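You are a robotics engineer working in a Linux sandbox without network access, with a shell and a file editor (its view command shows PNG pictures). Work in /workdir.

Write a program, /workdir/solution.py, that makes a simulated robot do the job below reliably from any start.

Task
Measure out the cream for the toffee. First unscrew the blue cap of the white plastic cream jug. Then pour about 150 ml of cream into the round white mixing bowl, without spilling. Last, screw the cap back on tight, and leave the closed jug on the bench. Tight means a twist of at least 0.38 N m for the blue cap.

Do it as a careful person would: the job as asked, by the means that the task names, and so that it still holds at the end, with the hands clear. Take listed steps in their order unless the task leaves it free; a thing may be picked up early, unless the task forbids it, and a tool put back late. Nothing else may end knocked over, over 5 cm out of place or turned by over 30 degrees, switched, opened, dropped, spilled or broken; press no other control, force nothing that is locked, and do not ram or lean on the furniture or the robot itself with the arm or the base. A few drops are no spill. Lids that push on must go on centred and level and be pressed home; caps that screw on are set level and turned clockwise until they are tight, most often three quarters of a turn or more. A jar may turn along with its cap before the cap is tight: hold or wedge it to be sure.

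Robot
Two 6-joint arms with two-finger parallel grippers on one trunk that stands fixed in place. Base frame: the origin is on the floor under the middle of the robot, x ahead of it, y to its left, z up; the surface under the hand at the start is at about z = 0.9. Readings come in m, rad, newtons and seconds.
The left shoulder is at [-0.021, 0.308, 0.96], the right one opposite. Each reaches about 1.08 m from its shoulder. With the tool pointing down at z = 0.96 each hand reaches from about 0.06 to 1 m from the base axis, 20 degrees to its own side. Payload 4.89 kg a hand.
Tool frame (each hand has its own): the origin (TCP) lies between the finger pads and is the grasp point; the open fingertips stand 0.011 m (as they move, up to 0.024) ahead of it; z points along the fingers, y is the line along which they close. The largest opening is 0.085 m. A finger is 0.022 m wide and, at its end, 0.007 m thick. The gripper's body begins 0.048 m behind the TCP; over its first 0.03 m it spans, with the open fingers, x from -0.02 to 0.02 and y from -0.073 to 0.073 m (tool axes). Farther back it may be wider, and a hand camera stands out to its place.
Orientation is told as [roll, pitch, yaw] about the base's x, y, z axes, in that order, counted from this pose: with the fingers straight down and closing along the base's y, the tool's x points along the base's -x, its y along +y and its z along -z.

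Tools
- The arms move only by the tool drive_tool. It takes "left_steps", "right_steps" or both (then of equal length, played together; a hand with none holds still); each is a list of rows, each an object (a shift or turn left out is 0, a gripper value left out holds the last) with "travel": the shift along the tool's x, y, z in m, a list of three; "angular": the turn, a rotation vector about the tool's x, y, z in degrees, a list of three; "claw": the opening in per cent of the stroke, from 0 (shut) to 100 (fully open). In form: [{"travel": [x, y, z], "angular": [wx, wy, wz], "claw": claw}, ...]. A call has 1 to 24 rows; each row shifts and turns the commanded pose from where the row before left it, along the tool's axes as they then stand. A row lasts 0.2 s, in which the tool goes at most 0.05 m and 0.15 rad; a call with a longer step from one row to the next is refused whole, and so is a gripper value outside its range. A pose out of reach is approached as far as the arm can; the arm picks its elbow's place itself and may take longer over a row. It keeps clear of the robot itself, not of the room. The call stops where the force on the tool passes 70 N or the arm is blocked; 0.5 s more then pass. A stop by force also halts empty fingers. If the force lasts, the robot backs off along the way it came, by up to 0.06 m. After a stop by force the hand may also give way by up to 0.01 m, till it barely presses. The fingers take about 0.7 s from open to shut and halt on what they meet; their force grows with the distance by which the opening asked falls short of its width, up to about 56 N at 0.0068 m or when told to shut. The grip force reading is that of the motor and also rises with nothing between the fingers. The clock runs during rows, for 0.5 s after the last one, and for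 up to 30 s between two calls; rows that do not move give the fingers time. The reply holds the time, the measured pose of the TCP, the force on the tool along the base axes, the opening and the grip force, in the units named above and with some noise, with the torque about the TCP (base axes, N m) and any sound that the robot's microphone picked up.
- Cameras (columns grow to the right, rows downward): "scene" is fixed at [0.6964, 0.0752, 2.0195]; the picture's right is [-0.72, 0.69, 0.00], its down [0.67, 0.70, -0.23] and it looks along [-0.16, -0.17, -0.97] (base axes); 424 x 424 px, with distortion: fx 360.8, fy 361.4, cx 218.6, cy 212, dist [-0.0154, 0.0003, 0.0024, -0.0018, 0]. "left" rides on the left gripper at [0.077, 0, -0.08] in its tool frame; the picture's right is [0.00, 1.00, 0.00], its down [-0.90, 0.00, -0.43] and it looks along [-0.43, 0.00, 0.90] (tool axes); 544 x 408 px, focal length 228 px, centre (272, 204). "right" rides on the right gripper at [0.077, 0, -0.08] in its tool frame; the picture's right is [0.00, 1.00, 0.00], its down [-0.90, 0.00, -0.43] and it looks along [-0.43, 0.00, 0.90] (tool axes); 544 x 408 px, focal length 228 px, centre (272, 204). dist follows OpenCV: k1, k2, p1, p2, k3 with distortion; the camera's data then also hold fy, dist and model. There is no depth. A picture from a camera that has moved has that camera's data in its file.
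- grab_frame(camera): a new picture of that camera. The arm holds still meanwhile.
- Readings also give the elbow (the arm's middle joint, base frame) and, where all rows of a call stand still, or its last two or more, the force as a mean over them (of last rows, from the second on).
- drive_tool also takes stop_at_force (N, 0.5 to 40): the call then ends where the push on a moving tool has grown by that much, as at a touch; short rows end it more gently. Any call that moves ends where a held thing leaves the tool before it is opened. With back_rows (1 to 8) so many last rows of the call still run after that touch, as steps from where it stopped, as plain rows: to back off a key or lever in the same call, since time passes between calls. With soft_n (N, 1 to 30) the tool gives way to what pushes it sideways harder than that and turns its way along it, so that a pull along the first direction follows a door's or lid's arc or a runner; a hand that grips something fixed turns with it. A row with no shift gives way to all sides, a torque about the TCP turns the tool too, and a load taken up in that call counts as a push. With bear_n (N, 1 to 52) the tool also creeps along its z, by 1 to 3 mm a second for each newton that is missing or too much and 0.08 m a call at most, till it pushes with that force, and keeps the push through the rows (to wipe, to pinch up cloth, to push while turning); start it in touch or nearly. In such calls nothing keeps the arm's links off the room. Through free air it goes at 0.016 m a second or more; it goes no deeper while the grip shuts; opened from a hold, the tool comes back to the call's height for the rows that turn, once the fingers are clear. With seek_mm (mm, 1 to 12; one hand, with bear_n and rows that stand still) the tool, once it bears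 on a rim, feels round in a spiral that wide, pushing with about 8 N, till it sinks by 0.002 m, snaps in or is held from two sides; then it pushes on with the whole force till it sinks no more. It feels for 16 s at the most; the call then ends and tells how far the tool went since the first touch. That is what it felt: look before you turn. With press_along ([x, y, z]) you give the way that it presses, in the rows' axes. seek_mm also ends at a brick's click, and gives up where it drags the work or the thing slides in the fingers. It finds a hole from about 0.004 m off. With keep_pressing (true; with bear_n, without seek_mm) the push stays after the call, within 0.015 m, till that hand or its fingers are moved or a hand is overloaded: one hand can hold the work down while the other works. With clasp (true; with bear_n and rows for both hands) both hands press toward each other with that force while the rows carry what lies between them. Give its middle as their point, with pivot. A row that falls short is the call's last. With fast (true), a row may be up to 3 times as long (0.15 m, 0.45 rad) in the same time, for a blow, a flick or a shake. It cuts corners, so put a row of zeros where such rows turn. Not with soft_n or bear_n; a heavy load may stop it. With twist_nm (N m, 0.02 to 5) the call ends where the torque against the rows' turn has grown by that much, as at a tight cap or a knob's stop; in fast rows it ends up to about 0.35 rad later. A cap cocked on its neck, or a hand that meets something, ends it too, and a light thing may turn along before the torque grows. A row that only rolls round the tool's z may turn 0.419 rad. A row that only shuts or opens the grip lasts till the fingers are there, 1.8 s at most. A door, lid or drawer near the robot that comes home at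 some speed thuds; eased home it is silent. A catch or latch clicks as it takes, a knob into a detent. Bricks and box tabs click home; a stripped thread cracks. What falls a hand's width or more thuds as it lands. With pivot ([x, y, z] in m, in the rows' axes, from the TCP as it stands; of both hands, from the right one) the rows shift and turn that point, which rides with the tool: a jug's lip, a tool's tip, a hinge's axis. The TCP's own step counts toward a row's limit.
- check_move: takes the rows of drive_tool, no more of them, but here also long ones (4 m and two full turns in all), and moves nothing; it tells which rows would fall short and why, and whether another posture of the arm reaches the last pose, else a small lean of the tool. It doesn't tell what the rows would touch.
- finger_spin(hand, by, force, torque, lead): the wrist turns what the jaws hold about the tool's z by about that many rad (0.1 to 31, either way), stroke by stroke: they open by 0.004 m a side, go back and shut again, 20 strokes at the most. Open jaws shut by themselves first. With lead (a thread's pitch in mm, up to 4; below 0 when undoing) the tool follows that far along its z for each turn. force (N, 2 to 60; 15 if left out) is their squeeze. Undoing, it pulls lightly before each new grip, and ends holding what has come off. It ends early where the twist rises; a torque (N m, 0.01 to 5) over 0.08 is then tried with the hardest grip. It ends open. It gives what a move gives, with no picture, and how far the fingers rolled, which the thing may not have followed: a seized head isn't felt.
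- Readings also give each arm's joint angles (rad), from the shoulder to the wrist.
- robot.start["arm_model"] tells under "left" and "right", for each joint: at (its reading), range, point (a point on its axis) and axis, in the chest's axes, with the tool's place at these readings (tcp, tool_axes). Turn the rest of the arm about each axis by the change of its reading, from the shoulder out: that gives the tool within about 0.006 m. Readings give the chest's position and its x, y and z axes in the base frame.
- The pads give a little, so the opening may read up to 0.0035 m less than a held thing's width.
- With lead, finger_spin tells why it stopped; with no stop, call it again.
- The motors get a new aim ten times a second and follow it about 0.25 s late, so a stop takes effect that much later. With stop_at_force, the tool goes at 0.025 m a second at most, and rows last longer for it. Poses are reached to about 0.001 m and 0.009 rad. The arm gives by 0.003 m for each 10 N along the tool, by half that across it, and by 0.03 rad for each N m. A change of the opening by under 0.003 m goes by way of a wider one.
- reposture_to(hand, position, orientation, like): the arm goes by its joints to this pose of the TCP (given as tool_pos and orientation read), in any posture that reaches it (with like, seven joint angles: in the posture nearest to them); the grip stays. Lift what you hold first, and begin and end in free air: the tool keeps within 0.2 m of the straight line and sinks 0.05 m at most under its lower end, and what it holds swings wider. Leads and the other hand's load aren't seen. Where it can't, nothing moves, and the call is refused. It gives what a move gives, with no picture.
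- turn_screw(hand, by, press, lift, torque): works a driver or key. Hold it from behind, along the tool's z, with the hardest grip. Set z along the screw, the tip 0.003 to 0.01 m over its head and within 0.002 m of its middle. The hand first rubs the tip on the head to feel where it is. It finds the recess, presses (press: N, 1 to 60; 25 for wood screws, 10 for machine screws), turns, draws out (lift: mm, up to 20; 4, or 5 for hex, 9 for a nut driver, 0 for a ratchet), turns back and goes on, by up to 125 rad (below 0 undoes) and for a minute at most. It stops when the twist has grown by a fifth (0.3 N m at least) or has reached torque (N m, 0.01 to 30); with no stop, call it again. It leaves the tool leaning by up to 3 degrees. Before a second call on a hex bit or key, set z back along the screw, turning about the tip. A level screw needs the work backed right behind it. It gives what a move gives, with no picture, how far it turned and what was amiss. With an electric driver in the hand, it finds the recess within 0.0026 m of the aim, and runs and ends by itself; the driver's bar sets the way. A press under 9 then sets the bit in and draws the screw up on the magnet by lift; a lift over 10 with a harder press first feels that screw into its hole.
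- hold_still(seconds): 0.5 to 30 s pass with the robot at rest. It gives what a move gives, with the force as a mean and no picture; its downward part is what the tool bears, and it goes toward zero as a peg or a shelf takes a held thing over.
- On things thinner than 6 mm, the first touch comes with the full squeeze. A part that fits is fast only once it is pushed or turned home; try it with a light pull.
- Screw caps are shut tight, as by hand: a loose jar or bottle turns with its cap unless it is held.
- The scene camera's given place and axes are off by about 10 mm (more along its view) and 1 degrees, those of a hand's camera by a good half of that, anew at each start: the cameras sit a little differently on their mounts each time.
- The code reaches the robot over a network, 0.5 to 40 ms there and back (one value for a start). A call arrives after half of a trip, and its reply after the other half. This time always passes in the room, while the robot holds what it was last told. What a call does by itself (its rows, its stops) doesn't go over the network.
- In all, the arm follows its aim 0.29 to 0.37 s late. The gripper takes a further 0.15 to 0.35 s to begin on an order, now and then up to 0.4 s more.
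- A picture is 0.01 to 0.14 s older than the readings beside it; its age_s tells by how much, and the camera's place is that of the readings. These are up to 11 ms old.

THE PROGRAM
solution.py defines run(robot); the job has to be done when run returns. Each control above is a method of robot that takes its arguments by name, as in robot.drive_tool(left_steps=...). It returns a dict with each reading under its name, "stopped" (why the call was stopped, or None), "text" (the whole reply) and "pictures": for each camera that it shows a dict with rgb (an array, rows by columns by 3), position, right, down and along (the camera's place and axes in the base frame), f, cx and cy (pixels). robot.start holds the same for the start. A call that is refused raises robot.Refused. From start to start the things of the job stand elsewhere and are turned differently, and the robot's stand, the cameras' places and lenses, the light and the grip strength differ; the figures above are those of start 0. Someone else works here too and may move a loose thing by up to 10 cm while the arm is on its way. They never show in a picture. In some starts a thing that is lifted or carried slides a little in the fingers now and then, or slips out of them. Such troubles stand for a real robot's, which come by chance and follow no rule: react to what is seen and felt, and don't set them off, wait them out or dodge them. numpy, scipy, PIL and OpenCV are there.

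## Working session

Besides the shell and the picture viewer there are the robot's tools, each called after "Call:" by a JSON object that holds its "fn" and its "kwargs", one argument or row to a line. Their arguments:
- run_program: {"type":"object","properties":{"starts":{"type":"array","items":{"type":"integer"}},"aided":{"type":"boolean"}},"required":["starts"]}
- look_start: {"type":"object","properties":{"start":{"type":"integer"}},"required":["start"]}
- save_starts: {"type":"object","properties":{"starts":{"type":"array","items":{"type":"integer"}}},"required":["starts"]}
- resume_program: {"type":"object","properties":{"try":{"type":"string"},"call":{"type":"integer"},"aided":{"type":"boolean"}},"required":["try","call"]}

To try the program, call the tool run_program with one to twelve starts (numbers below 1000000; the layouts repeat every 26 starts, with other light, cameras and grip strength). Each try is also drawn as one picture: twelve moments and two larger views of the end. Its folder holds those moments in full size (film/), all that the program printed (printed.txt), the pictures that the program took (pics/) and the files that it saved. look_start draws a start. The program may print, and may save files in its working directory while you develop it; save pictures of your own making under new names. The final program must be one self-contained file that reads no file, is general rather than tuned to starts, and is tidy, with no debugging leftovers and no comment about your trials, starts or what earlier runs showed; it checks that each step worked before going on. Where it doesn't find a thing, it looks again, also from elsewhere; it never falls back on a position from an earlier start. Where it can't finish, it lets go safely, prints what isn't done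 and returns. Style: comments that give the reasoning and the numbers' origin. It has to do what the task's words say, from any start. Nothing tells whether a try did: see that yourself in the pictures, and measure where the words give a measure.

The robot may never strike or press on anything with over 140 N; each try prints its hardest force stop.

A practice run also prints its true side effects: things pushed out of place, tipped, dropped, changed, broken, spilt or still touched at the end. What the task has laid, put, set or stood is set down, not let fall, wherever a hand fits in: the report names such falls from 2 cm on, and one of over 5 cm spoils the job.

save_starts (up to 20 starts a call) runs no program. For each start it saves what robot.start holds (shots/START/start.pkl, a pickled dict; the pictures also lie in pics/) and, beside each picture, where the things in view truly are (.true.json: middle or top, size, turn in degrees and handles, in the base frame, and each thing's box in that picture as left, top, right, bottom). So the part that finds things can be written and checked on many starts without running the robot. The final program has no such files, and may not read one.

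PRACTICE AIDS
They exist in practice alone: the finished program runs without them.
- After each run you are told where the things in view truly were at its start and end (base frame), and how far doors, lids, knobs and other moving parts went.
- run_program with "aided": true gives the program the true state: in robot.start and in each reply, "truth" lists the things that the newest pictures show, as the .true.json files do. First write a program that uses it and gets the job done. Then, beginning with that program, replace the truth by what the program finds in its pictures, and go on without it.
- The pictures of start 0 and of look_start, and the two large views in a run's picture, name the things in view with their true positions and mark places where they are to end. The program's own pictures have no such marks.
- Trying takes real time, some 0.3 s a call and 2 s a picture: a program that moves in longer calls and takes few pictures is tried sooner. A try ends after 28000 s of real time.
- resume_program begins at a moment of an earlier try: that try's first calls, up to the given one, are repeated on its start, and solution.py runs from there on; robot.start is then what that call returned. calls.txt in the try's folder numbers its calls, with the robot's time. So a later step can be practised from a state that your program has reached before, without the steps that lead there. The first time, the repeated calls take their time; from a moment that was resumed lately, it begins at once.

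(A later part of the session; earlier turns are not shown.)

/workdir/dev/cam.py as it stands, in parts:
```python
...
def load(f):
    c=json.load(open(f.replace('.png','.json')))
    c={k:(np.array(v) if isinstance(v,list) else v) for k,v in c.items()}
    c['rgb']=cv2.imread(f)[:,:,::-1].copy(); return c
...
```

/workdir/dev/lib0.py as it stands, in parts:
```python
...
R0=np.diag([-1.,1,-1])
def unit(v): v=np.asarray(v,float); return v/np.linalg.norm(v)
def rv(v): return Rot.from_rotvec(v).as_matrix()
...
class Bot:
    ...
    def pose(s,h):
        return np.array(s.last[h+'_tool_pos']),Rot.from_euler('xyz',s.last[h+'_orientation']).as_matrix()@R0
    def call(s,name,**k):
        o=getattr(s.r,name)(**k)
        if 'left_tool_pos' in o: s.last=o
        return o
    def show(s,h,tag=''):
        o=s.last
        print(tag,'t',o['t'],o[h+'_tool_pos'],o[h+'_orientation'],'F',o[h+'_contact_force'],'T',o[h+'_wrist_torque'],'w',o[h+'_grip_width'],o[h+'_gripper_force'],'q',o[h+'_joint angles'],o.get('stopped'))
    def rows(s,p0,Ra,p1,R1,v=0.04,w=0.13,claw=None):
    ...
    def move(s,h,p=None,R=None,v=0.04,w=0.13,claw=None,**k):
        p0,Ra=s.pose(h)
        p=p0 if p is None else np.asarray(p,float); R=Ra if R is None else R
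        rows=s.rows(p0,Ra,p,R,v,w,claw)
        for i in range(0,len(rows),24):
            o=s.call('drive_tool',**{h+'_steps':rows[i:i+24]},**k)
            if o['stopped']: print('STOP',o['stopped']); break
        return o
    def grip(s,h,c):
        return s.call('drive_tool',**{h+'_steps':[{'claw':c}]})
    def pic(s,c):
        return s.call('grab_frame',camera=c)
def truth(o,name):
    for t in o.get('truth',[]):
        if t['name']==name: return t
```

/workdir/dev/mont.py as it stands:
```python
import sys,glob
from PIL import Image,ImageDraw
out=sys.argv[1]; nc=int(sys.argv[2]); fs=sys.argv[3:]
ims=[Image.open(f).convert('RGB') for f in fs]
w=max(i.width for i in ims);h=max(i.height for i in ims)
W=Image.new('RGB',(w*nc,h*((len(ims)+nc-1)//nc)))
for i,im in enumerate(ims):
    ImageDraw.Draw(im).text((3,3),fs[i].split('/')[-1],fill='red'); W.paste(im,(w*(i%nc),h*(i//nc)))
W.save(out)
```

View /workdir/dev/m.png

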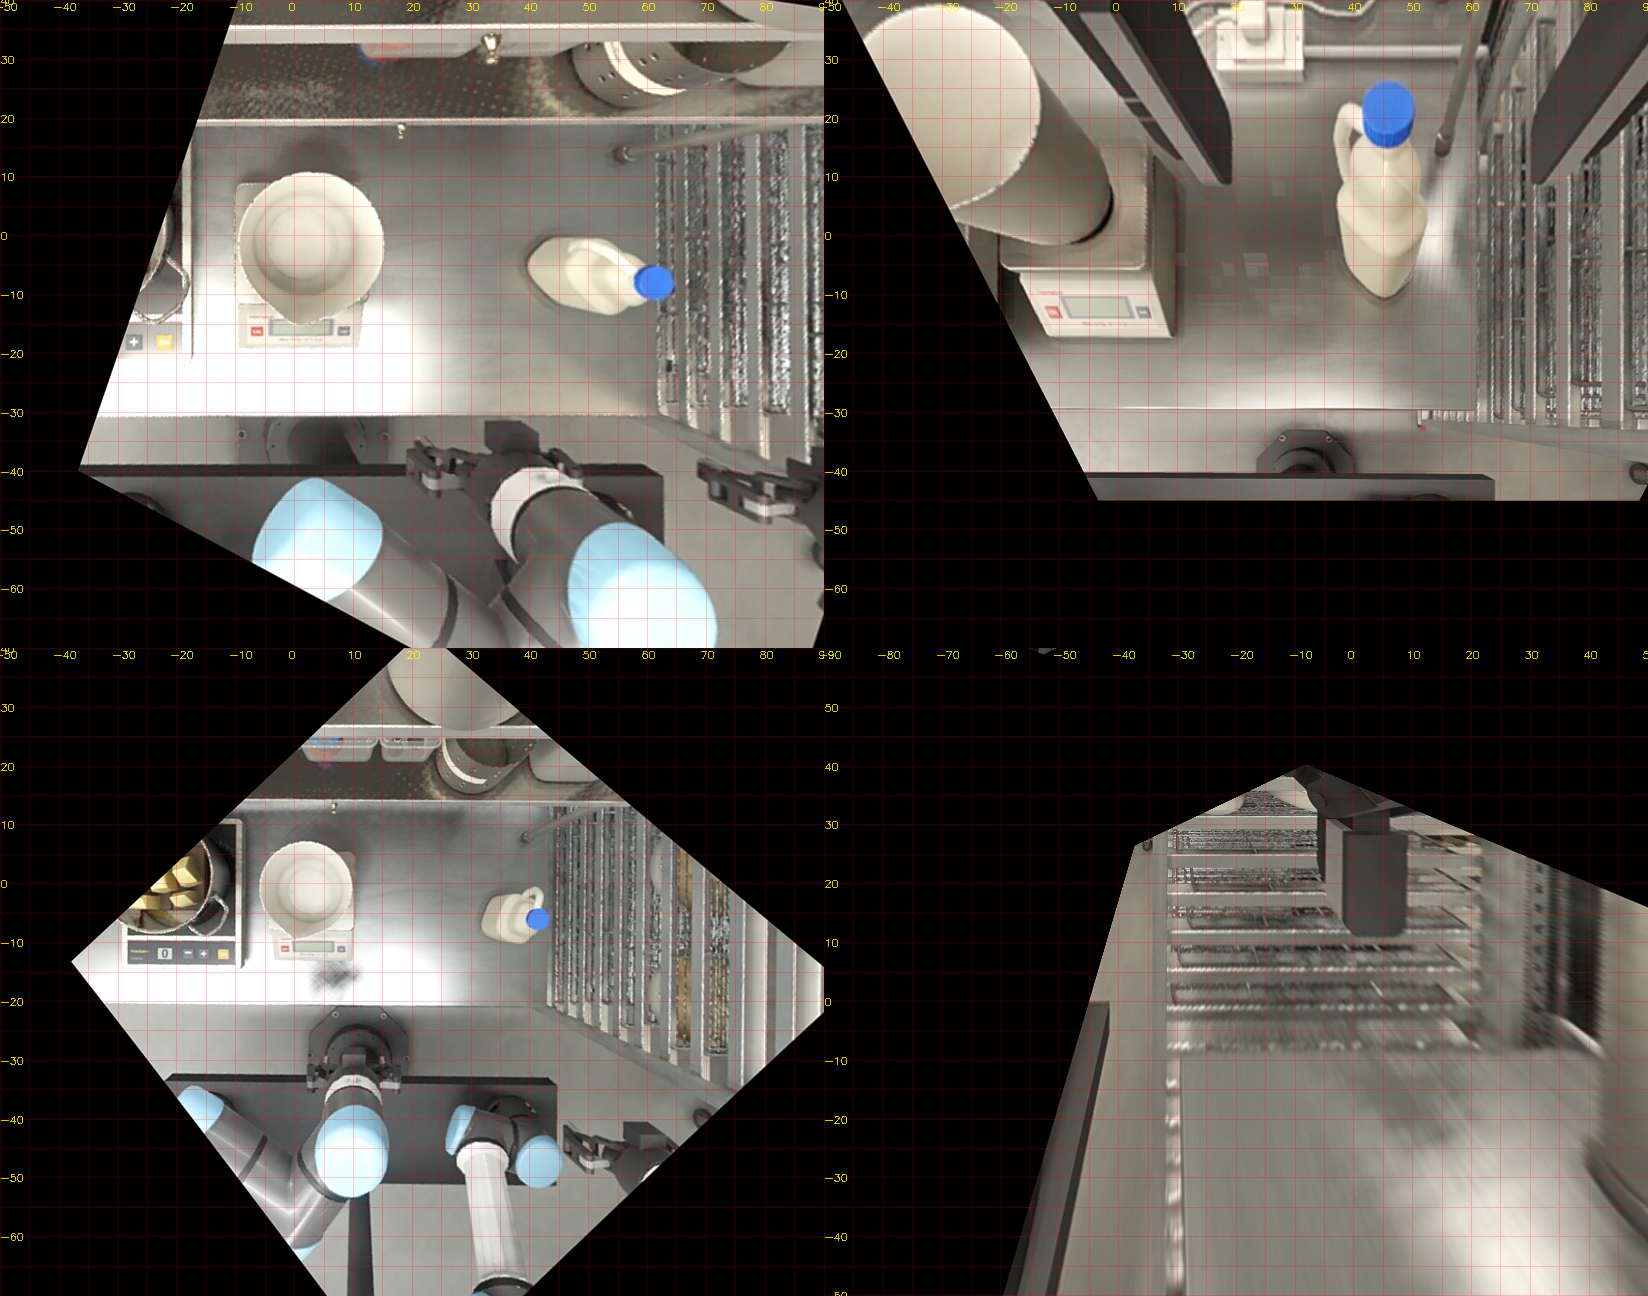

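```bash
cd /workdir; cat > dev/kin.py <<'E'
class Arm:
    def __init__(s,hand,start):
        m=start['arm_model'][hand]; P=np.array(m['point']); A=np.array(m['axis'])
        s.M=np.diag([1.,-1. if hand=='left' else 1.,1.])
        s.base=P[0]+np.array(start['chest position'])
        n=unit(P[1]-P[0]); flat=lambda v:np.linalg.norm(v-n*(v@n))
        s.off=[(P[i]-P[0])@n for i in (1,3,5)]
        s.l1,s.l2=flat(P[3]-P[1]),flat(P[4]-P[3]); s.l3=np.linalg.norm(P[6]-P[5]); s.l4=np.linalg.norm(m['tcp']-P[6])
        s.range=np.array(m['range'])
    def solve(s,p,R):
        M=s.M; z=M@R[:,2]; x=M@R[:,0]; c=M@(p-s.base)-s.l4*z; up=np.array([0,0,1.])
        rho=np.hypot(c[0],c[1])
        if rho<s.off[2]+0.02: return None
        q1=np.arctan2(c[1],c[0])-np.arcsin(s.off[2]/rho)
        r=np.array([np.cos(q1),np.sin(q1),0]); n=np.array([-r[1],r[0],0])
        q6=np.arccos(z@n); ph=np.arctan2(-z@r,-z[2]); w=np.cos(ph)*r-np.sin(ph)*up
        q7=np.arctan2(np.cross(-w,x)@z,-w@x)
        w2=c-s.l3*w; a,h=w2@r,w2[2]
        k=(a*a+h*h-s.l1**2-s.l2**2)/(2*s.l1*s.l2)
        if abs(k)>1: return None
        q4=np.arccos(k); q2=np.arctan2(a,h)-np.arctan2(s.l2*np.sin(q4),s.l1+s.l2*k)
        e=s.l1*(np.sin(q2)*r+np.cos(q2)*up); w1=w2-(s.off[2]-s.off[1])*n
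        links=[(s.off[0]*n,e+s.off[0]*n,0.055),(e+0.025*n,e+0.15*n,0.058),(e+s.off[1]*n,w1,0.04),(w1-0.02*n,w2,0.042),(w2-0.015*w,c+0.01*w,0.042),(c-0.02*z,c+(s.l4-0.09)*z,0.042)]
        links=[(s.base+M@a,s.base+M@b,r_) for a,b,r_ in links]
        T=lambda *v:p+R@np.array(v)
        links+=[(T(0,-.055,-.065),T(0,.055,-.065),0.022),(T(0,.05,-.05),T(0,.046,0.002),0.012),(T(0,-.05,-.05),T(0,-.046,0.002),0.012),(T(0.05,0,-.1),T(0.08,0,-.09),0.03)]
        return np.array([q1,q2,0,q4,q2+q4-ph,q6,q7]),links
def balls(links,n=6):
    t=np.linspace(0,1,n)[:,None]
    return np.vstack([a+(b-a)*t for a,b,r in links]),np.repeat([l[2] for l in links],n)
def boxd(P,lo,hi): return np.linalg.norm(np.maximum(0,np.maximum(np.array(lo)-P,P-np.array(hi))),axis=1)
E
cat > /tmp/t.py <<'E'
exec(open('dev/lib0.py').read()); exec(open('dev/kin.py').read())
np.set_printoptions(precision=3,suppress=True,linewidth=200)
import json
d=pickle.load(open('shots/23/start.pkl','rb')); A=Arm('right',d); print(vars(A))
for p,o in [([0.464, -0.308, 1.1307],[-0.005, -0.859, 0.529]),([0.4742, -0.3005, 1.1307],[-0.023, -0.855, 0.663]),([0.4815, -0.3034, 1.1392],[-0.052, -0.747, 0.85]),([0.4712, -0.2956, 1.1512],[0.006, -0.67, 0.674])]:
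    q,L=A.solve(np.array(p),Rot.from_euler('xyz',o).as_matrix()@R0)
    P,r=balls(L,20); print(q,(boxd(P,[0.642-0.36,-2,0],[2,0.172-0.635,2])-r).reshape(-1,20).min(1)); print('   ',L[3][:2],L[5][:2])
for s in range(26):
    d=pickle.load(open(f'shots/{s}/start.pkl','rb')); A=Arm('right',d)
    b=[t for t in json.load(open(f'shots/{s}/pics/000_scene.true.json'))['things'] if 'bowl' in t['name']][0]['centre']
    q,L=A.solve(np.array(d['right_tool_pos']),Rot.from_euler('xyz',d['right_orientation']).as_matrix()@R0)
    ql,_=Arm('left',d).solve(np.array(d['left_tool_pos']),Rot.from_euler('xyz',d['left_orientation']).as_matrix()@R0)
    P,r=balls(L,20); print(s,abs(q-d['right_joint angles']).max().round(3),abs(ql-d['left_joint angles']).max().round(3),d['right_orientation'],(boxd(P,[b[0]-0.36,-2,0],[2,b[1]-0.635,2])-r).min().round(3))
E
python3 /tmp/t.py
```

```text
{'M': array([[1., 0., 0.],
       [0., 1., 0.],
       [0., 0., 1.]]), 'base': array([ 0.06, -0.42,  0.96]), 'off': [np.float64(0.13796557541647844), np.float64(0.007009647131761918), np.float64(0.13396153311583642)], 'l1': np.float64(0.4249651219183619), 'l2': np.float64(0.39197628639395465), 'l3': np.float64(0.14145730804733983), 'l4': np.float64(0.14200000000000002), 'range': array([[-2.967,  2.967],
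       [-1.658,  1.955],
       [ 0.   ,  0.   ],
       [ 0.035,  2.862],
       [-1.152,  4.765],
       [-2.967,  2.967],
       [-3.054,  3.054]])}
[-0.252 -0.339  0.     2.53   2.883  1.013 -0.573] [0.203 0.309 0.009 0.006 0.057 0.052 0.061 0.167 0.081 0.065]
    (array([ 0.229, -0.477,  1.133]), array([ 0.265, -0.335,  1.133])) (array([ 0.358, -0.369,  1.237]), array([ 0.405, -0.342,  1.189]))
[-0.245 -0.313  0.     2.493  2.814  0.952 -0.688] [ 0.204  0.299 -0.004 -0.007  0.055  0.048  0.068  0.168  0.088  0.06 ]
    (array([ 0.242, -0.479,  1.14 ]), array([ 0.277, -0.336,  1.14 ])) (array([ 0.376, -0.373,  1.237]), array([ 0.419, -0.341,  1.19 ]))
[-0.248 -0.354  0.     2.394  2.492  0.952 -0.93 ] [ 0.203  0.315 -0.016 -0.018  0.048  0.041  0.069  0.158  0.09   0.043]
    (array([ 0.253, -0.482,  1.182]), array([ 0.289, -0.34 ,  1.182])) (array([ 0.403, -0.38 ,  1.258]), array([ 0.438, -0.346,  1.205]))
[-0.195 -0.396  0.     2.369  2.441  1.072 -0.75 ] [ 0.209  0.333 -0.01  -0.013  0.068  0.062  0.077  0.175  0.097  0.063]
    (array([ 0.25 , -0.471,  1.199]), array([ 0.279, -0.327,  1.199])) (array([ 0.393, -0.359,  1.278]), array([ 0.428, -0.331,  1.222]))
0 0.378 0.458 [0.0, 0.0, 0.0] 0.052
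1 0.403 0.561 [0.0, -0.002, 0.0] 0.118
2 0.374 0.508 [0.0, 0.0, 0.0] 0.097
3 0.383 0.413 [0.0, 0.0, 0.0] 0.097
4 0.401 0.436 [0.0, 0.0, 0.0] 0.051
5 0.452 0.401 [0.0, 0.0, 0.0] 0.085
6 0.452 0.407 [0.0, 0.0, 0.0] 0.118
7 0.395 0.427 [0.0, 0.0, 0.0] 0.072
8 0.425 0.434 [0.0, 0.0, 0.0] 0.099
9 0.374 0.479 [0.0, 0.0, 0.0] 0.031
10 0.421 0.468 [0.0, 0.0, 0.0] 0.066
11 0.388 0.484 [0.0, 0.0, 0.0] 0.036
12 0.38 0.416 [0.0, 0.0, 0.0] 0.062
13 0.39 0.517 [0.0, 0.0, 0.0] 0.111
14 0.394 0.469 [0.0, 0.0, 0.0] 0.155
15 0.386 0.399 [0.0, 0.0, 0.0] 0.081
16 0.385 0.424 [0.0, 0.0, 0.001] 0.052
17 0.406 0.444 [0.0, 0.0, 0.0] 0.059
18 0.371 0.485 [-0.002, -0.002, 0.0] 0.063
19 0.432 0.444 [0.0, 0.0, 0.0] 0.138
20 0.384 0.42 [0.0, 0.0, 0.0] 0.078
21 0.406 0.458 [0.0, 0.0, 0.0] 0.082
22 0.379 0.403 [-0.002, 0.0, -0.002] 0.12
23 0.384 0.418 [0.0, 0.0, 0.0] 0.062
24 0.37 0.475 [0.0, 0.0, 0.0] 0.141
25 0.377 0.454 [0.0, 0.0, 0.0] 0.082
```

```bash
cd /workdir; sed -i "s/s.l3=np.linalg.norm(P\[6\]-P\[5\]); s.l4=np.linalg.norm(m\['tcp'\]-P\[6\])/s.l3=abs((P[6]-P[5])@A[5]); s.l4=abs((m['tcp']-P[5])@A[6])/" dev/kin.py; python3 /tmp/t.py | tail -34
```

```text
[-0.492 -0.679  0.     2.389  2.259  0.873 -0.814] [0.172 0.425 0.072 0.053 0.018 0.014 0.061 0.167 0.081 0.065]
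    (array([ 0.161, -0.489,  1.237]), array([ 0.23 , -0.359,  1.237])) (array([ 0.292, -0.407,  1.302]), array([ 0.405, -0.342,  1.189]))
[-0.482 -0.614  0.     2.347  2.202  0.826 -0.948] [0.174 0.404 0.053 0.033 0.008 0.004 0.068 0.168 0.088 0.06 ]
    (array([ 0.18 , -0.497,  1.244]), array([ 0.248, -0.367,  1.244])) (array([ 0.315, -0.417,  1.303]), array([ 0.419, -0.341,  1.19 ]))
[-0.452 -0.524  0.     2.201  1.982  0.876 -1.17 ] [ 0.178  0.373  0.02  -0.001 -0.002 -0.007  0.069  0.158  0.09   0.043]
    (array([ 0.214, -0.509,  1.287]), array([ 0.278, -0.377,  1.287])) (array([ 0.354, -0.428,  1.331]), array([ 0.438, -0.346,  1.205]))
[-0.37  -0.545  0.     2.165  1.993  1.001 -0.935] [0.188 0.385 0.02  0.01  0.027 0.023 0.077 0.175 0.097 0.063]
    (array([ 0.215, -0.494,  1.304]), array([ 0.268, -0.357,  1.304])) (array([ 0.345, -0.398,  1.357]), array([ 0.428, -0.331,  1.222]))
0 0.0 0.001 [0.0, 0.0, 0.0] 0.033
1 0.001 0.001 [0.0, -0.002, 0.0] 0.084
2 0.001 0.001 [0.0, 0.0, 0.0] 0.079
3 0.002 0.001 [0.0, 0.0, 0.0] 0.092
4 0.001 0.001 [0.0, 0.0, 0.0] 0.04
5 0.002 0.001 [0.0, 0.0, 0.0] 0.087
6 0.001 0.001 [0.0, 0.0, 0.0] 0.117
7 0.0 0.002 [0.0, 0.0, 0.0] 0.087
8 0.001 0.002 [0.0, 0.0, 0.0] 0.106
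9 0.001 0.001 [0.0, 0.0, 0.0] 0.026
10 0.001 0.001 [0.0, 0.0, 0.0] 0.033
11 0.002 0.003 [0.0, 0.0, 0.0] -0.003
12 0.001 0.002 [0.0, 0.0, 0.0] 0.023
13 0.001 0.001 [0.0, 0.0, 0.0] 0.079
14 0.001 0.001 [0.0, 0.0, 0.0] 0.162
15 0.001 0.002 [0.0, 0.0, 0.0] 0.072
16 0.003 0.002 [0.0, 0.0, 0.001] 0.055
17 0.001 0.001 [0.0, 0.0, 0.0] 0.031
18 0.001 0.002 [-0.002, -0.002, 0.0] 0.063
19 0.001 0.001 [0.0, 0.0, 0.0] 0.102
20 0.001 0.001 [0.0, 0.0, 0.0] 0.054
21 0.001 0.001 [0.0, 0.0, 0.0] 0.082
22 0.002 0.0 [-0.002, 0.0, -0.002] 0.108
23 0.0 0.001 [0.0, 0.0, 0.0] 0.036
24 0.001 0.002 [0.0, 0.0, 0.0] 0.107
25 0.0 0.001 [0.0, 0.0, 0.0] 0.08
```

```bash
cd /workdir; python3 - <<'E'
s=open('dev/lib0.py').read()
s=s.replace("""'F',o[h+'_contact_force']""","""'F',o.get(h+'_mean force',o[h+'_contact_force'])""").replace("""'q',o[h+'_joint angles'],""","")
s+='''
def Rz(a): return rv([0,0,a])
def side(a,t): return Rz(a)@rv([0,-(np.pi/2-t),0])@R0
def tr(o,*n):
    for k in n: 
        t=truth(o,k)
        if t: print('    TRUE',{a:b for a,b in t.items() if a not in('box','size')})
def extra(o):
    print('    >>',[l for l in o['text'].split('\\n') if not l.startswith(('left_','right_','chest','t:','truth'))])
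UP=np.array([0,0,1.])
'''
open('dev/lib0.py','w').write(s)
E
cat > dev/e2.py <<'E'
def run(robot):
    b=Bot(robot)
    cap=np.array(truth(robot.start,'blue cap')['centre']); bowl=np.array(truth(robot.start,'white mixing bowl')['centre'])
    yaw=np.radians(truth(robot.start,'cream jug')['yaw'])
    a=np.radians(-25); W=np.array([bowl[0]-0.12,bowl[1]-0.30,0.9]); u=np.array([np.cos(a),np.sin(a),0])
    b.move('left',[0.35,0.3,1.35])
    turn=(a-yaw+np.pi)%(2*np.pi)-np.pi
    Ra=Rz(-turn/2)@R0
    b.move('right',cap+0.07*UP,Ra); b.show('right'); b.move('right',cap+0.07*UP,Ra); b.show('right');o=b.pic('right')
    cap=np.array(truth(o,'blue cap')['centre'])
    b.move('right',cap+0.004*UP,Ra,v=0.02); b.show('right')
    extra(b.grip('right',0)); b.show('right','gripped'); b.pic('right')
    b.move('right',cap+0.024*UP,Ra,v=0.01); o=b.call('hold_still',seconds=5); b.show('right','lifted'); tr(o,'cream jug','blue cap')
    Rb=Rz(turn/2)@R0
    o=b.move('right',W+0.268*UP,Rb); b.show('right'); tr(o,'cream jug','blue cap')
    o=b.move('right',W+0.24*UP,Rb,v=0.003,stop_at_force=8); b.show('right'); extra(o)
    b.grip('right',100); b.move('right',W+0.33*UP,Rb); o=b.pic('right'); tr(o,'cream jug','blue cap')
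    RL=side(a,np.radians(20)); G=W+0.176*UP
    b.move('left',G-0.11*u+0.12*UP,RL);b.show('left')
    b.move('left',G-0.11*u,RL);b.show('left'); b.pic('left')
    b.move('left',G,RL,v=0.02);b.show('left'); b.pic('left')
    o=b.grip('left',0); b.show('left','gripped'); o=b.pic('left');  tr(o,'cream jug','blue cap'); b.pic('scene'); o=b.pic('right')
    b.call('hold_still',seconds=1); b.show('left')
    cap=np.array(truth(o,'blue cap')['centre'])
    b.move('right',cap+0.006*UP,Rb,v=0.02); b.show('right')
    o=b.call('finger_spin',hand='right',by=-12,force=50,torque=1.5,lead=-3); b.show('right'); b.show('left'); extra(o); o=b.pic('right');tr(o,'cream jug','blue cap'); b.pic('left')
E
cat dev/lib0.py dev/kin.py dev/e2.py > solution.py
```

```text
(no output)
```

Call:
{"fn": "run_program", "kwargs": {
  "starts": [23],
  "aided": true
}}

```text
start 23: the program ran to its end; ended at 74 s after 28 calls; force stops 0; side effects: cream jug/cap is still touched; picture: runs/005_start23/film.png
truly, at the start (base frame, m): cream jug middle [0.566, -0.24, 1.024], turned 163.0 degrees; white mixing bowl middle [0.642, 0.172, 1.042], turned 180.0 degrees; blue cap middle [0.576, -0.243, 1.144], turned 163.0 degrees; pin magnet middle [0.762, 0.102, 1.316], turned 0.0 degrees; bench scale tare key middle [0.5, 0.101, 0.939], slid to -0.0 (shut 0.0, open 0.002); bench scale power key middle [0.5, 0.241, 0.939], slid to -0.0 (shut 0.0, open 0.002); round cake tin middle [0.435, -0.612, 1.183], turned -140.0 degrees
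truly, at the end (base frame, m): cream jug middle [0.575, -0.142, 1.024], turned 143.0 degrees; white mixing bowl middle [0.642, 0.172, 1.042], turned 180.0 degrees; blue cap middle [0.584, -0.149, 1.152], turned 60.0 degrees; bench scale tare key middle [0.5, 0.101, 0.939], slid to -0.0 (shut 0.0, open 0.002); perforated utensil pot middle [0.841, -0.12, 1.399], turned -163.0 degrees; bench scale middle [0.603, 0.172, 0.939], turned -90.0 degrees; pin magnet middle [0.762, 0.102, 1.316], turned 0.0 degrees; nozzle tub middle [0.885, -0.012, 1.383], turned -180.0 degrees; bench scale power key middle [0.5, 0.241, 0.939], slid to -0.0 (shut 0.0, open 0.002); mixer plug middle [0.95, -0.07, 0.932], turned -180.0 degrees; deep steel tub middle [0.922, -0.272, 1.429], turned 180.0 degrees
truly, parts that move: bench scale tare key slides from 0 (shut) to 2 (open) mm: -0 at the start, -0 to -0 on the way, -0 at the end; bench scale power key slides from 0 (shut) to 2 (open) mm: -0 at the start, -0 to -0 on the way, -0 at the end; hob power key slides from 0 (shut) to 2 (open) mm: -0 at the start, -0 to -0 on the way, -0 at the end; hob plus key slides from 0 (shut) to 2 (open) mm: -0 at the start, -0 to -0 on the way, -0 at the end; hob minus key slides from 0 (shut) to 2 (open) mm: -0 at the start, -0 to -0 on the way, -0 at the end
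ose now lies on the row's line, as far along as the tool got
 t 22.7 [0.5235, -0.1287, 1.1624] [0.0, 0.005, 1.501] F [-0.4, -0.2, -8.6] T [-0.04, 0.19, 0.0] w 0.0445 47.3 stopped in row 5 (right hand): the force on the tool changed by as much as was asked; the commanded pose now lies on the row's line, as far along as the tool got
    >> ["right joints allow a turn about the tool's z of: [4.189, -1.745]", "stopped in row 5 (right hand): the force on the tool changed by as much as was asked; the commanded pose now lies on the row's line, as far along as the tool got"]
    TRUE {'name': 'cream jug', 'centre': [0.577, -0.136, 1.024], 'yaw': -23.0, 'tilt': 0, 'foot_top_z': [0.9, 1.148]}
    TRUE {'name': 'blue cap', 'centre': [0.567, -0.131, 1.144], 'yaw': -23.0, 'tilt': 0, 'foot_top_z': [1.137, 1.151]}
 t 28.1 [0.421, -0.0799, 1.1959] [-0.002, -1.224, -0.435] F [-0.4, 0.1, -0.2] T [-0.02, -0.03, -0.01] w 0.0853 0.1 None
 t 29.3 [0.4223, -0.0799, 1.0756] [-0.002, -1.224, -0.435] F [-0.1, -0.6, 0.4] T [0.0, 0.01, 0.0] w 0.0853 0.0 None
 t 31.1 [0.5244, -0.1301, 1.078] [0.002, -1.218, -0.435] F [-0.1, 0.7, -0.3] T [0.01, -0.01, 0.02] w 0.0853 0.1 None
gripped t 33.1 [0.5242, -0.1302, 1.0776] [0.005, -1.217, -0.44] F [-0.78, 1.12, 1.02] T [0.03, 0.01, 0.01] w 0.0 38.7 stopped in row 1 (left hand): the held thing left the tool; the commanded pose is now the measured one
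    TRUE {'name': 'cream jug', 'centre': [0.589, -0.163, 1.024], 'yaw': -18.0, 'tilt': 0, 'foot_top_z': [0.9, 1.148]}
    TRUE {'name': 'blue cap', 'centre': [0.579, -0.16, 1.144], 'yaw': -18.0, 'tilt': 0, 'foot_top_z': [1.137, 1.151]}
 t 34.7 [0.524, -0.1301, 1.0779] [0.005, -1.217, -0.44] F [0.21, -0.09, -0.09] T [-0.04, 0.01, -0.01] w 0.0 39.7 None
 t 36.5 [0.5777, -0.1599, 1.1488] [0.0, 0.002, 1.501] F [-0.5, 0.7, 0.0] T [0.02, 0.0, 0.02] w 0.0849 0.1 None
 t 74.0 [0.5841, -0.1493, 1.1592] [-0.005, 0.01, 2.897] F [0.0, 0.3, 0.7] T [0.0, 0.02, 0.02] w 0.0427 48.0 it has come off its thread and is still held
 t 74.0 [0.5232, -0.1295, 1.0778] [0.005, -1.217, -0.438] F [-0.5, -0.3, 0.2] T [0.04, 0.04, -0.03] w 0.0 39.5 it has come off its thread and is still held
    >> ['fingers rolled: -7.679', 'strokes: 3', 'stopped: it has come off its thread and is still held']
    TRUE {'name': 'cream jug', 'centre': [0.575, -0.142, 1.024], 'yaw': 143.0, 'tilt': 0, 'foot_top_z': [0.9, 1.148]}
    TRUE {'name': 'blue cap', 'centre': [0.584, -0.149, 1.152], 'yaw': 60.0, 'tilt': 0, 'foot_top_z': [1.144, 1.159]}
```

```bash
cd /workdir; head -12 runs/005_start23/printed.txt | cut -c1-250; cat runs/005_start23/calls.txt | tr '\n' ';'; python3 dev/mont.py dev/m.png 3 $(ls runs/005_start23/pics/*.png | tail -n +4 | head -9)
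```

```text
 t 4.8 [0.5736, -0.2441, 1.2153] [-0.002, 0.002, -1.503] F [0.8, -0.7, 0.4] T [0.01, -0.02, -0.01] w 0.0853 0.0 None
 t 5.6 [0.5757, -0.2424, 1.214] [0.0, 0.002, -1.501] F [0.3, -0.3, 0.6] T [0.03, 0.01, 0.0] w 0.0853 0.1 None
 t 7.0 [0.5784, -0.2429, 1.1466] [0.004, -0.002, -1.501] F [0.0, 0.3, -0.2] T [0.0, -0.05, 0.01] w 0.0853 0.1 None
    >> ["right joints allow a turn about the tool's z of: [1.396, -4.538]"]
gripped t 9.2 [0.5774, -0.2432, 1.1485] [0.0, 0.0, -1.499] F [-2.6, 0.09, 4.22] T [0.02, -0.09, 0.01] w 0.0427 48.1 None
lifted t 15.7 [0.5776, -0.2424, 1.1663] [0.002, -0.002, -1.499] F [-0.06, -0.01, -10.42] T [0.02, -0.02, -0.02] w 0.0427 48.2 None
    TRUE {'name': 'cream jug', 'centre': [0.567, -0.239, 1.042], 'yaw': 163.0, 'tilt': 0, 'foot_top_z': [0.917, 1.166]}
    TRUE {'name': 'blue cap', 'centre': [0.578, -0.242, 1.162], 'yaw': 163.0, 'tilt': 0, 'foot_top_z': [1.154, 1.169]}
 t 21.1 [0.522, -0.129, 1.1686] [0.0, 0.0, 1.494] F [0.4, 0.3, -11.0] T [0.01, 0.2, -0.02] w 0.0445 47.3 None
    TRUE {'name': 'cream jug', 'centre': [0.546, -0.134, 1.036], 'yaw': -25.0, 'tilt': 7, 'foot_top_z': [0.904, 1.168]}
    TRUE {'name': 'blue cap', 'centre': [0.522, -0.13, 1.154], 'yaw': -25.0, 'tilt': 7, 'foot_top_z': [1.143, 1.165]}
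STOP stopped in row 5 (right hand): the force on the tool changed by as much as was asked; the commanded pose now lies on the row's line, as far along as the tool got
1 1.8 s drive_tool;2 4.8 s drive_tool;3 5.6 s drive_tool;4 5.6 s grab_frame;5 7.0 s drive_tool;6 9.2 s drive_tool;7 9.2 s grab_frame;8 10.2 s drive_tool;9 15.7 s hold_still;10 21.1 s drive_tool;11 22.7 s drive_tool;12 24.1 s drive_tool;13 25.1 s drive_tool;14 25.1 s grab_frame;15 28.1 s drive_tool;16 29.3 s drive_tool;17 29.3 s grab_frame;18 31.1 s drive_tool;19 31.1 s grab_frame;20 33.1 s drive_tool;21 33.1 s grab_frame;22 33.2 s grab_frame;23 33.2 s grab_frame;24 34.7 s hold_still;25 36.5 s drive_tool;26 74.0 s finger_spin;27 74.0 s grab_frame;28 74.0 s grab_frame;
```

View /workdir/dev/m.png

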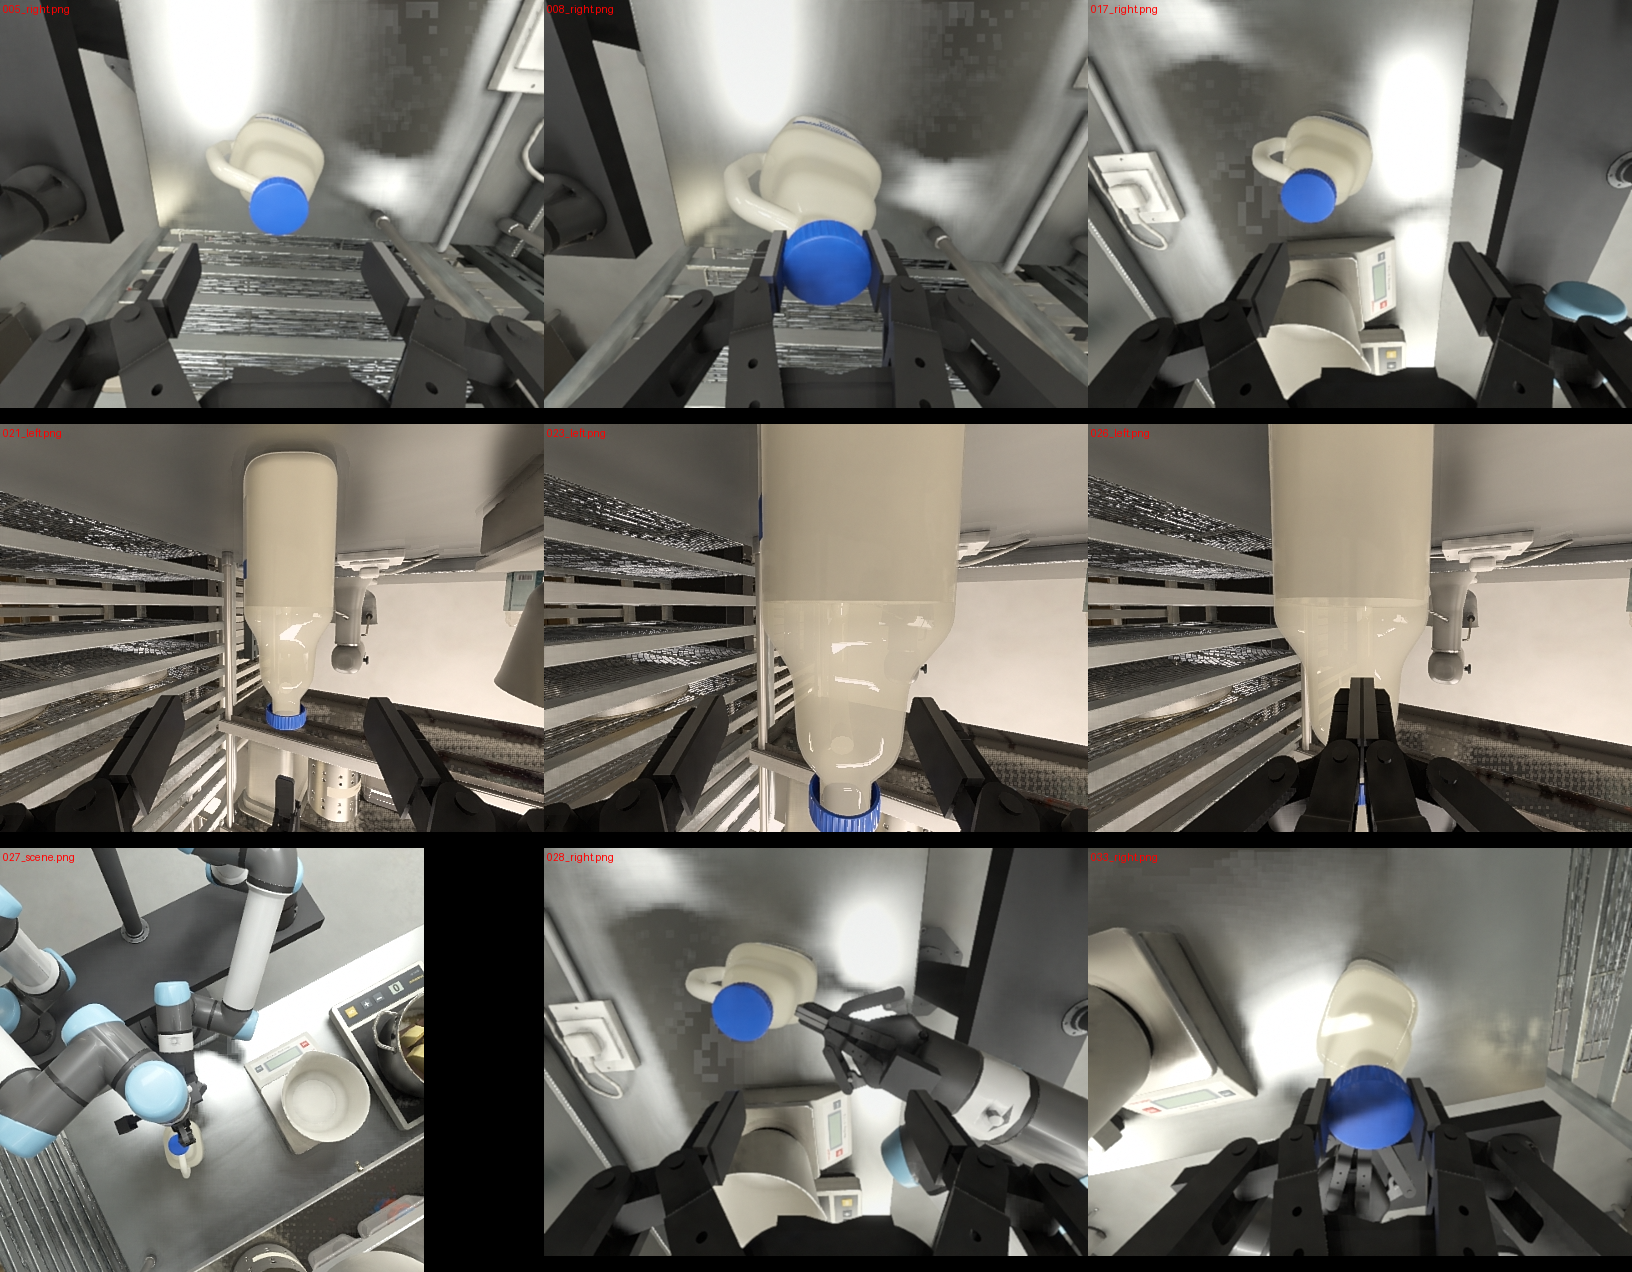

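```bash
cd /workdir; cat > dev/e3.py <<'E'
def run(robot):
    b=Bot(robot)
    cap=np.array(truth(robot.start,'blue cap')['centre']); bowl=np.array(truth(robot.start,'white mixing bowl')['centre'])
    yaw=np.radians(truth(robot.start,'cream jug')['yaw'])
    a=np.radians(-25); W=np.array([bowl[0]-0.12,bowl[1]-0.30,0.9]); u=np.array([np.cos(a),np.sin(a),0])
    b.move('left',[0.35,0.3,1.35])
    turn=(a-yaw+np.pi)%(2*np.pi)-np.pi
    Ra=Rz(-turn/2)@R0
    b.move('right',cap+0.07*UP,Ra); o=b.pic('right')
    cap=np.array(truth(o,'blue cap')['centre'])
    b.move('right',cap+0.004*UP,Ra,v=0.02)
    b.grip('right',0); b.show('right','gripped')
    b.move('right',cap+0.024*UP,Ra,v=0.01); o=b.call('hold_still',seconds=1); b.show('right','lifted')
    for k in range(1,7):
        Rb=Rz(turn*(k/6-0.5))@R0
        o=b.move('right',(cap+0.024*UP)*(1-k/6)+k/6*(W+0.268*UP),Rb); b.show('right'); tr(o,'blue cap')
    T=np.mean([b.call('hold_still',seconds=0.5)['right_wrist_torque'] for _ in range(3)],0); T[2]=0
    o=b.move('right',None,rv(T/(10.4*0.19))@Rb); b.show('right','levelled'); tr(o,'cream jug')
    o=b.move('right',W+0.24*UP,None,v=0.003,stop_at_force=8); b.show('right'); tr(o,'cream jug')
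    o=b.call('hold_still',seconds=0.5); b.show('right')
    b.grip('right',100); b.move('right',W+0.33*UP,Rb); o=b.pic('right'); tr(o,'cream jug','blue cap')
    W[:2]=truth(o,'blue cap')['centre'][:2]
    RL=side(a,np.radians(20)); G=W+0.176*UP
    b.move('left',G-0.11*u+0.12*UP,RL)
    b.move('left',G-0.11*u,RL)
    b.move('left',G,RL,v=0.02);b.show('left')
    o=b.grip('left',0); b.show('left','gripped'); o=b.pic('left');  tr(o,'cream jug','blue cap'); o=b.pic('right')
    cap=np.array(truth(o,'blue cap')['centre'])
    b.move('right',cap+0.008*UP,Rb,v=0.02); b.show('right')
    o=b.call('finger_spin',hand='right',by=-12,force=50,torque=1.5,lead=-3); b.show('right'); b.show('left'); extra(o); o=b.pic('right');tr(o,'cream jug','blue cap'); b.pic('left')
    b.move('right',cap+0.06*UP,v=0.02); b.pic('right'); b.pic('left')
    b.move('right',cap+np.array([-0.08,-0.05,0.2]),R0)
    p,R=b.pose('left')
    o=b.move('left',p+0.03*UP,v=0.01)
    for T in (10,10,2,2,2,1,1,1): o=b.call('hold_still',seconds=T); b.show('left',T)
    tr(o,'cream jug'); b.pic('left'); b.pic('right')
E
cat dev/lib0.py dev/kin.py dev/e3.py > solution.py
```

```text
(no output)
```

Call:
{"fn": "run_program", "kwargs": {
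  "starts": [23],
  "aided": true
}}

```text
start 23: the program ran to its end; ended at 116 s after 47 calls; force stops 0; side effects: cream jug is still touched; cream jug/cap is still touched; picture: runs/006_start23/film.png
truly, at the start (base frame, m): cream jug middle [0.566, -0.24, 1.024], turned 163.0 degrees; white mixing bowl middle [0.642, 0.172, 1.042], turned 180.0 degrees; blue cap middle [0.576, -0.243, 1.144], turned 163.0 degrees; pin magnet middle [0.762, 0.102, 1.316], turned 0.0 degrees; bench scale tare key middle [0.5, 0.101, 0.939], slid to -0.0 (shut 0.0, open 0.002); bench scale power key middle [0.5, 0.241, 0.939], slid to -0.0 (shut 0.0, open 0.002); round cake tin middle [0.435, -0.612, 1.183], turned -140.0 degrees
truly, at the end (base frame, m): cream jug middle [0.535, -0.131, 1.05], turned -24.0 degrees; white mixing bowl middle [0.642, 0.172, 1.042], turned 180.0 degrees; blue cap middle [0.443, -0.177, 1.337], turned -104.0 degrees; bench scale tare key middle [0.5, 0.101, 0.939], slid to -0.0 (shut 0.0, open 0.002); bench scale middle [0.603, 0.172, 0.939], turned -90.0 degrees; pin magnet middle [0.762, 0.102, 1.316], turned 0.0 degrees; perforated utensil pot middle [0.841, -0.12, 1.399], turned -163.0 degrees; bench scale power key middle [0.5, 0.241, 0.939], slid to -0.0 (shut 0.0, open 0.002)
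truly, parts that move: bench scale tare key slides from 0 (shut) to 2 (open) mm: -0 at the start, -0 to -0 on the way, -0 at the end; bench scale power key slides from 0 (shut) to 2 (open) mm: -0 at the start, -0 to -0 on the way, -0 at the end; hob power key slides from 0 (shut) to 2 (open) mm: -0 at the start, -0 to -0 on the way, -0 at the end; hob plus key slides from 0 (shut) to 2 (open) mm: -0 at the start, -0 to -0 on the way, -0 at the end; hob minus key slides from 0 (shut) to 2 (open) mm: -0 at the start, -0 to -0 on the way, -0 at the end
p_z': [0.9, 1.148]}
    TRUE {'name': 'blue cap', 'centre': [0.523, -0.127, 1.144], 'yaw': -24.0, 'tilt': 0, 'foot_top_z': [1.137, 1.151]}
 t 35.0 [0.526, -0.1275, 1.0738] [0.0, -1.22, -0.438] F [0.1, -0.1, 0.6] T [0.04, -0.04, -0.02] w 0.0853 0.1 None
gripped t 37.0 [0.5262, -0.1273, 1.0743] [-0.011, -1.22, -0.429] F [-0.64, -1.61, 0.27] T [-0.08, 0.03, 0.01] w 0.0605 47.8 None
    TRUE {'name': 'cream jug', 'centre': [0.534, -0.131, 1.024], 'yaw': -24.0, 'tilt': 0, 'foot_top_z': [0.9, 1.148]}
    TRUE {'name': 'blue cap', 'centre': [0.524, -0.126, 1.144], 'yaw': -24.0, 'tilt': 0, 'foot_top_z': [1.137, 1.151]}
 t 38.4 [0.5252, -0.1278, 1.1498] [0.002, 0.0, 1.501] F [-0.2, 0.2, -0.9] T [-0.01, 0.0, -0.02] w 0.0851 0.1 None
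 t 74.9 [0.5245, -0.127, 1.1604] [0.007, 0.005, 2.903] F [0.8, 0.0, -0.4] T [-0.01, -0.01, 0.04] w 0.0423 46.1 it has come off its thread and is still held
 t 74.9 [0.5263, -0.1273, 1.0745] [-0.002, -1.222, -0.434] F [0.8, -1.3, 1.1] T [-0.03, -0.02, 0.03] w 0.0599 47.0 it has come off its thread and is still held
    >> ['fingers rolled: -7.679', 'strokes: 3', 'stopped: it has come off its thread and is still held']
    TRUE {'name': 'cream jug', 'centre': [0.534, -0.131, 1.024], 'yaw': -24.0, 'tilt': 0, 'foot_top_z': [0.9, 1.148]}
    TRUE {'name': 'blue cap', 'centre': [0.524, -0.127, 1.155], 'yaw': 62.0, 'tilt': 0, 'foot_top_z': [1.148, 1.163]}
10 t 93.3 [0.5267, -0.1269, 1.1039] [0.009, -1.224, -0.445] F [0.0, -0.02, -10.37] T [0.0, 0.0, 0.02] w 0.0577 48.7 None
10 t 103.8 [0.5267, -0.1269, 1.1039] [0.008, -1.225, -0.445] F [0.03, 0.04, -10.36] T [0.04, -0.01, -0.01] w 0.0577 48.2 None
2 t 106.3 [0.5267, -0.1269, 1.1039] [0.008, -1.225, -0.445] F [-0.11, -0.02, -10.28] T [0.01, -0.01, -0.04] w 0.0577 48.8 None
2 t 108.8 [0.5267, -0.1269, 1.1039] [0.008, -1.225, -0.445] F [0.01, -0.2, -10.36] T [0.0, -0.01, -0.01] w 0.0577 48.4 None
2 t 111.3 [0.5267, -0.1269, 1.1039] [0.008, -1.225, -0.445] F [0.03, -0.26, -10.36] T [-0.02, -0.02, 0.0] w 0.0577 48.4 None
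1 t 112.8 [0.5267, -0.1269, 1.1039] [0.008, -1.225, -0.445] F [0.15, 0.01, -10.44] T [0.03, 0.0, 0.0] w 0.0577 48.4 None
1 t 114.3 [0.5267, -0.1269, 1.1039] [0.008, -1.225, -0.445] F [0.05, -0.3, -10.35] T [-0.01, 0.0, -0.04] w 0.0577 48.8 None
1 t 115.8 [0.5267, -0.1269, 1.1039] [0.009, -1.225, -0.443] F [0.06, 0.07, -10.24] T [0.02, -0.03, 0.0] w 0.0577 48.7 None
    TRUE {'name': 'cream jug', 'centre': [0.535, -0.131, 1.05], 'yaw': -24.0, 'tilt': 1, 'foot_top_z': [0.925, 1.176]}
```

```bash
cd /workdir; head -22 runs/006_start23/printed.txt | cut -c1-170; tail -22 runs/006_start23/calls.txt | tr '\n' ';'; python3 dev/mont.py dev/m.png 3 $(ls runs/006_start23/pics/*.png | tail -8)
```

```text
gripped t 8.3 [0.5772, -0.2432, 1.1486] [0.002, 0.004, -1.503] F [-1.51, 0.15, 1.19] T [0.05, 0.27, -0.04] w 0.0429 48.5 None
lifted t 10.8 [0.5774, -0.2409, 1.1663] [-0.002, -0.003, -1.503] F [-0.04, -0.02, -10.59] T [-0.03, -0.01, 0.0] w 0.0429 47.5 None
 t 12.2 [0.5678, -0.2246, 1.1669] [0.003, -0.002, -1.0] F [-0.2, -0.1, -11.2] T [0.04, -0.02, -0.01] w 0.0429 48.2 None
    TRUE {'name': 'blue cap', 'centre': [0.568, -0.225, 1.162], 'yaw': -168.0, 'tilt': 0, 'foot_top_z': [1.155, 1.17]}
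 t 13.6 [0.5565, -0.2037, 1.1698] [0.004, -0.003, -0.503] F [-0.6, 0.2, -10.7] T [0.03, -0.01, -0.01] w 0.0429 48.4 None
    TRUE {'name': 'blue cap', 'centre': [0.556, -0.204, 1.165], 'yaw': -139.0, 'tilt': 0, 'foot_top_z': [1.158, 1.173]}
 t 14.9 [0.5511, -0.1872, 1.1669] [-0.002, 0.007, -0.002] F [-0.1, -0.5, -11.3] T [0.0, -0.01, 0.0] w 0.0429 48.1 None
    TRUE {'name': 'blue cap', 'centre': [0.551, -0.187, 1.162], 'yaw': -111.0, 'tilt': 1, 'foot_top_z': [1.155, 1.17]}
 t 16.4 [0.54, -0.165, 1.1683] [-0.004, 0.0, 0.503] F [-0.1, -0.4, -11.5] T [0.04, 0.0, -0.03] w 0.0429 48.2 None
    TRUE {'name': 'blue cap', 'centre': [0.54, -0.165, 1.164], 'yaw': -82.0, 'tilt': 1, 'foot_top_z': [1.156, 1.171]}
 t 17.8 [0.5305, -0.1483, 1.1676] [0.0, 0.0, 0.997] F [0.1, -0.5, -10.9] T [-0.01, 0.05, -0.01] w 0.0429 47.8 None
    TRUE {'name': 'blue cap', 'centre': [0.531, -0.148, 1.163], 'yaw': -53.0, 'tilt': 1, 'foot_top_z': [1.155, 1.17]}
 t 19.1 [0.5221, -0.1268, 1.1671] [0.002, 0.0, 1.503] F [0.3, 0.6, -10.7] T [0.0, -0.02, 0.01] w 0.0429 47.8 None
    TRUE {'name': 'blue cap', 'centre': [0.522, -0.127, 1.163], 'yaw': -24.0, 'tilt': 0, 'foot_top_z': [1.155, 1.17]}
levelled t 22.9 [0.5222, -0.127, 1.1682] [0.002, 0.0, 1.501] F [0.1, 0.3, -11.0] T [-0.01, 0.04, 0.04] w 0.0429 47.6 None
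    TRUE {'name': 'cream jug', 'centre': [0.533, -0.131, 1.044], 'yaw': -24.0, 'tilt': 0, 'foot_top_z': [0.919, 1.168]}
STOP stopped in row 10 (right hand): the force on the tool changed by as much as was asked; the commanded pose now lies on the row's line, as far along as the tool got
 t 25.5 [0.5219, -0.1284, 1.1489] [-0.002, -0.002, 1.501] F [0.0, -0.9, -8.0] T [-0.01, 0.01, -0.02] w 0.0429 48.1 stopped in row 10 (right hand): the force on the tool c
    TRUE {'name': 'cream jug', 'centre': [0.533, -0.132, 1.024], 'yaw': -24.0, 'tilt': 1, 'foot_top_z': [0.9, 1.149]}
 t 26.5 [0.521, -0.1278, 1.1489] [-0.002, 0.0, 1.501] F [0.17, -0.3, -9.02] T [-0.04, 0.02, 0.02] w 0.0429 48.0 None
    TRUE {'name': 'cream jug', 'centre': [0.533, -0.132, 1.024], 'yaw': -24.0, 'tilt': 0, 'foot_top_z': [0.9, 1.148]}
    TRUE {'name': 'blue cap', 'centre': [0.523, -0.127, 1.144], 'yaw': -24.0, 'tilt': 0, 'foot_top_z': [1.137, 1.151]}
26 37.0 s drive_tool;27 37.0 s grab_frame;28 37.0 s grab_frame;29 38.4 s drive_tool;30 74.9 s finger_spin;31 74.9 s grab_frame;32 74.9 s grab_frame;33 76.1 s drive_tool;34 76.1 s grab_frame;35 76.1 s grab_frame;36 81.3 s drive_tool;37 82.8 s drive_tool;38 93.3 s hold_still;39 103.8 s hold_still;40 106.3 s hold_still;41 108.8 s hold_still;42 111.3 s hold_still;43 112.8 s hold_still;44 114.3 s hold_still;45 115.8 s hold_still;46 115.8 s grab_frame;47 115.8 s grab_frame;
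```

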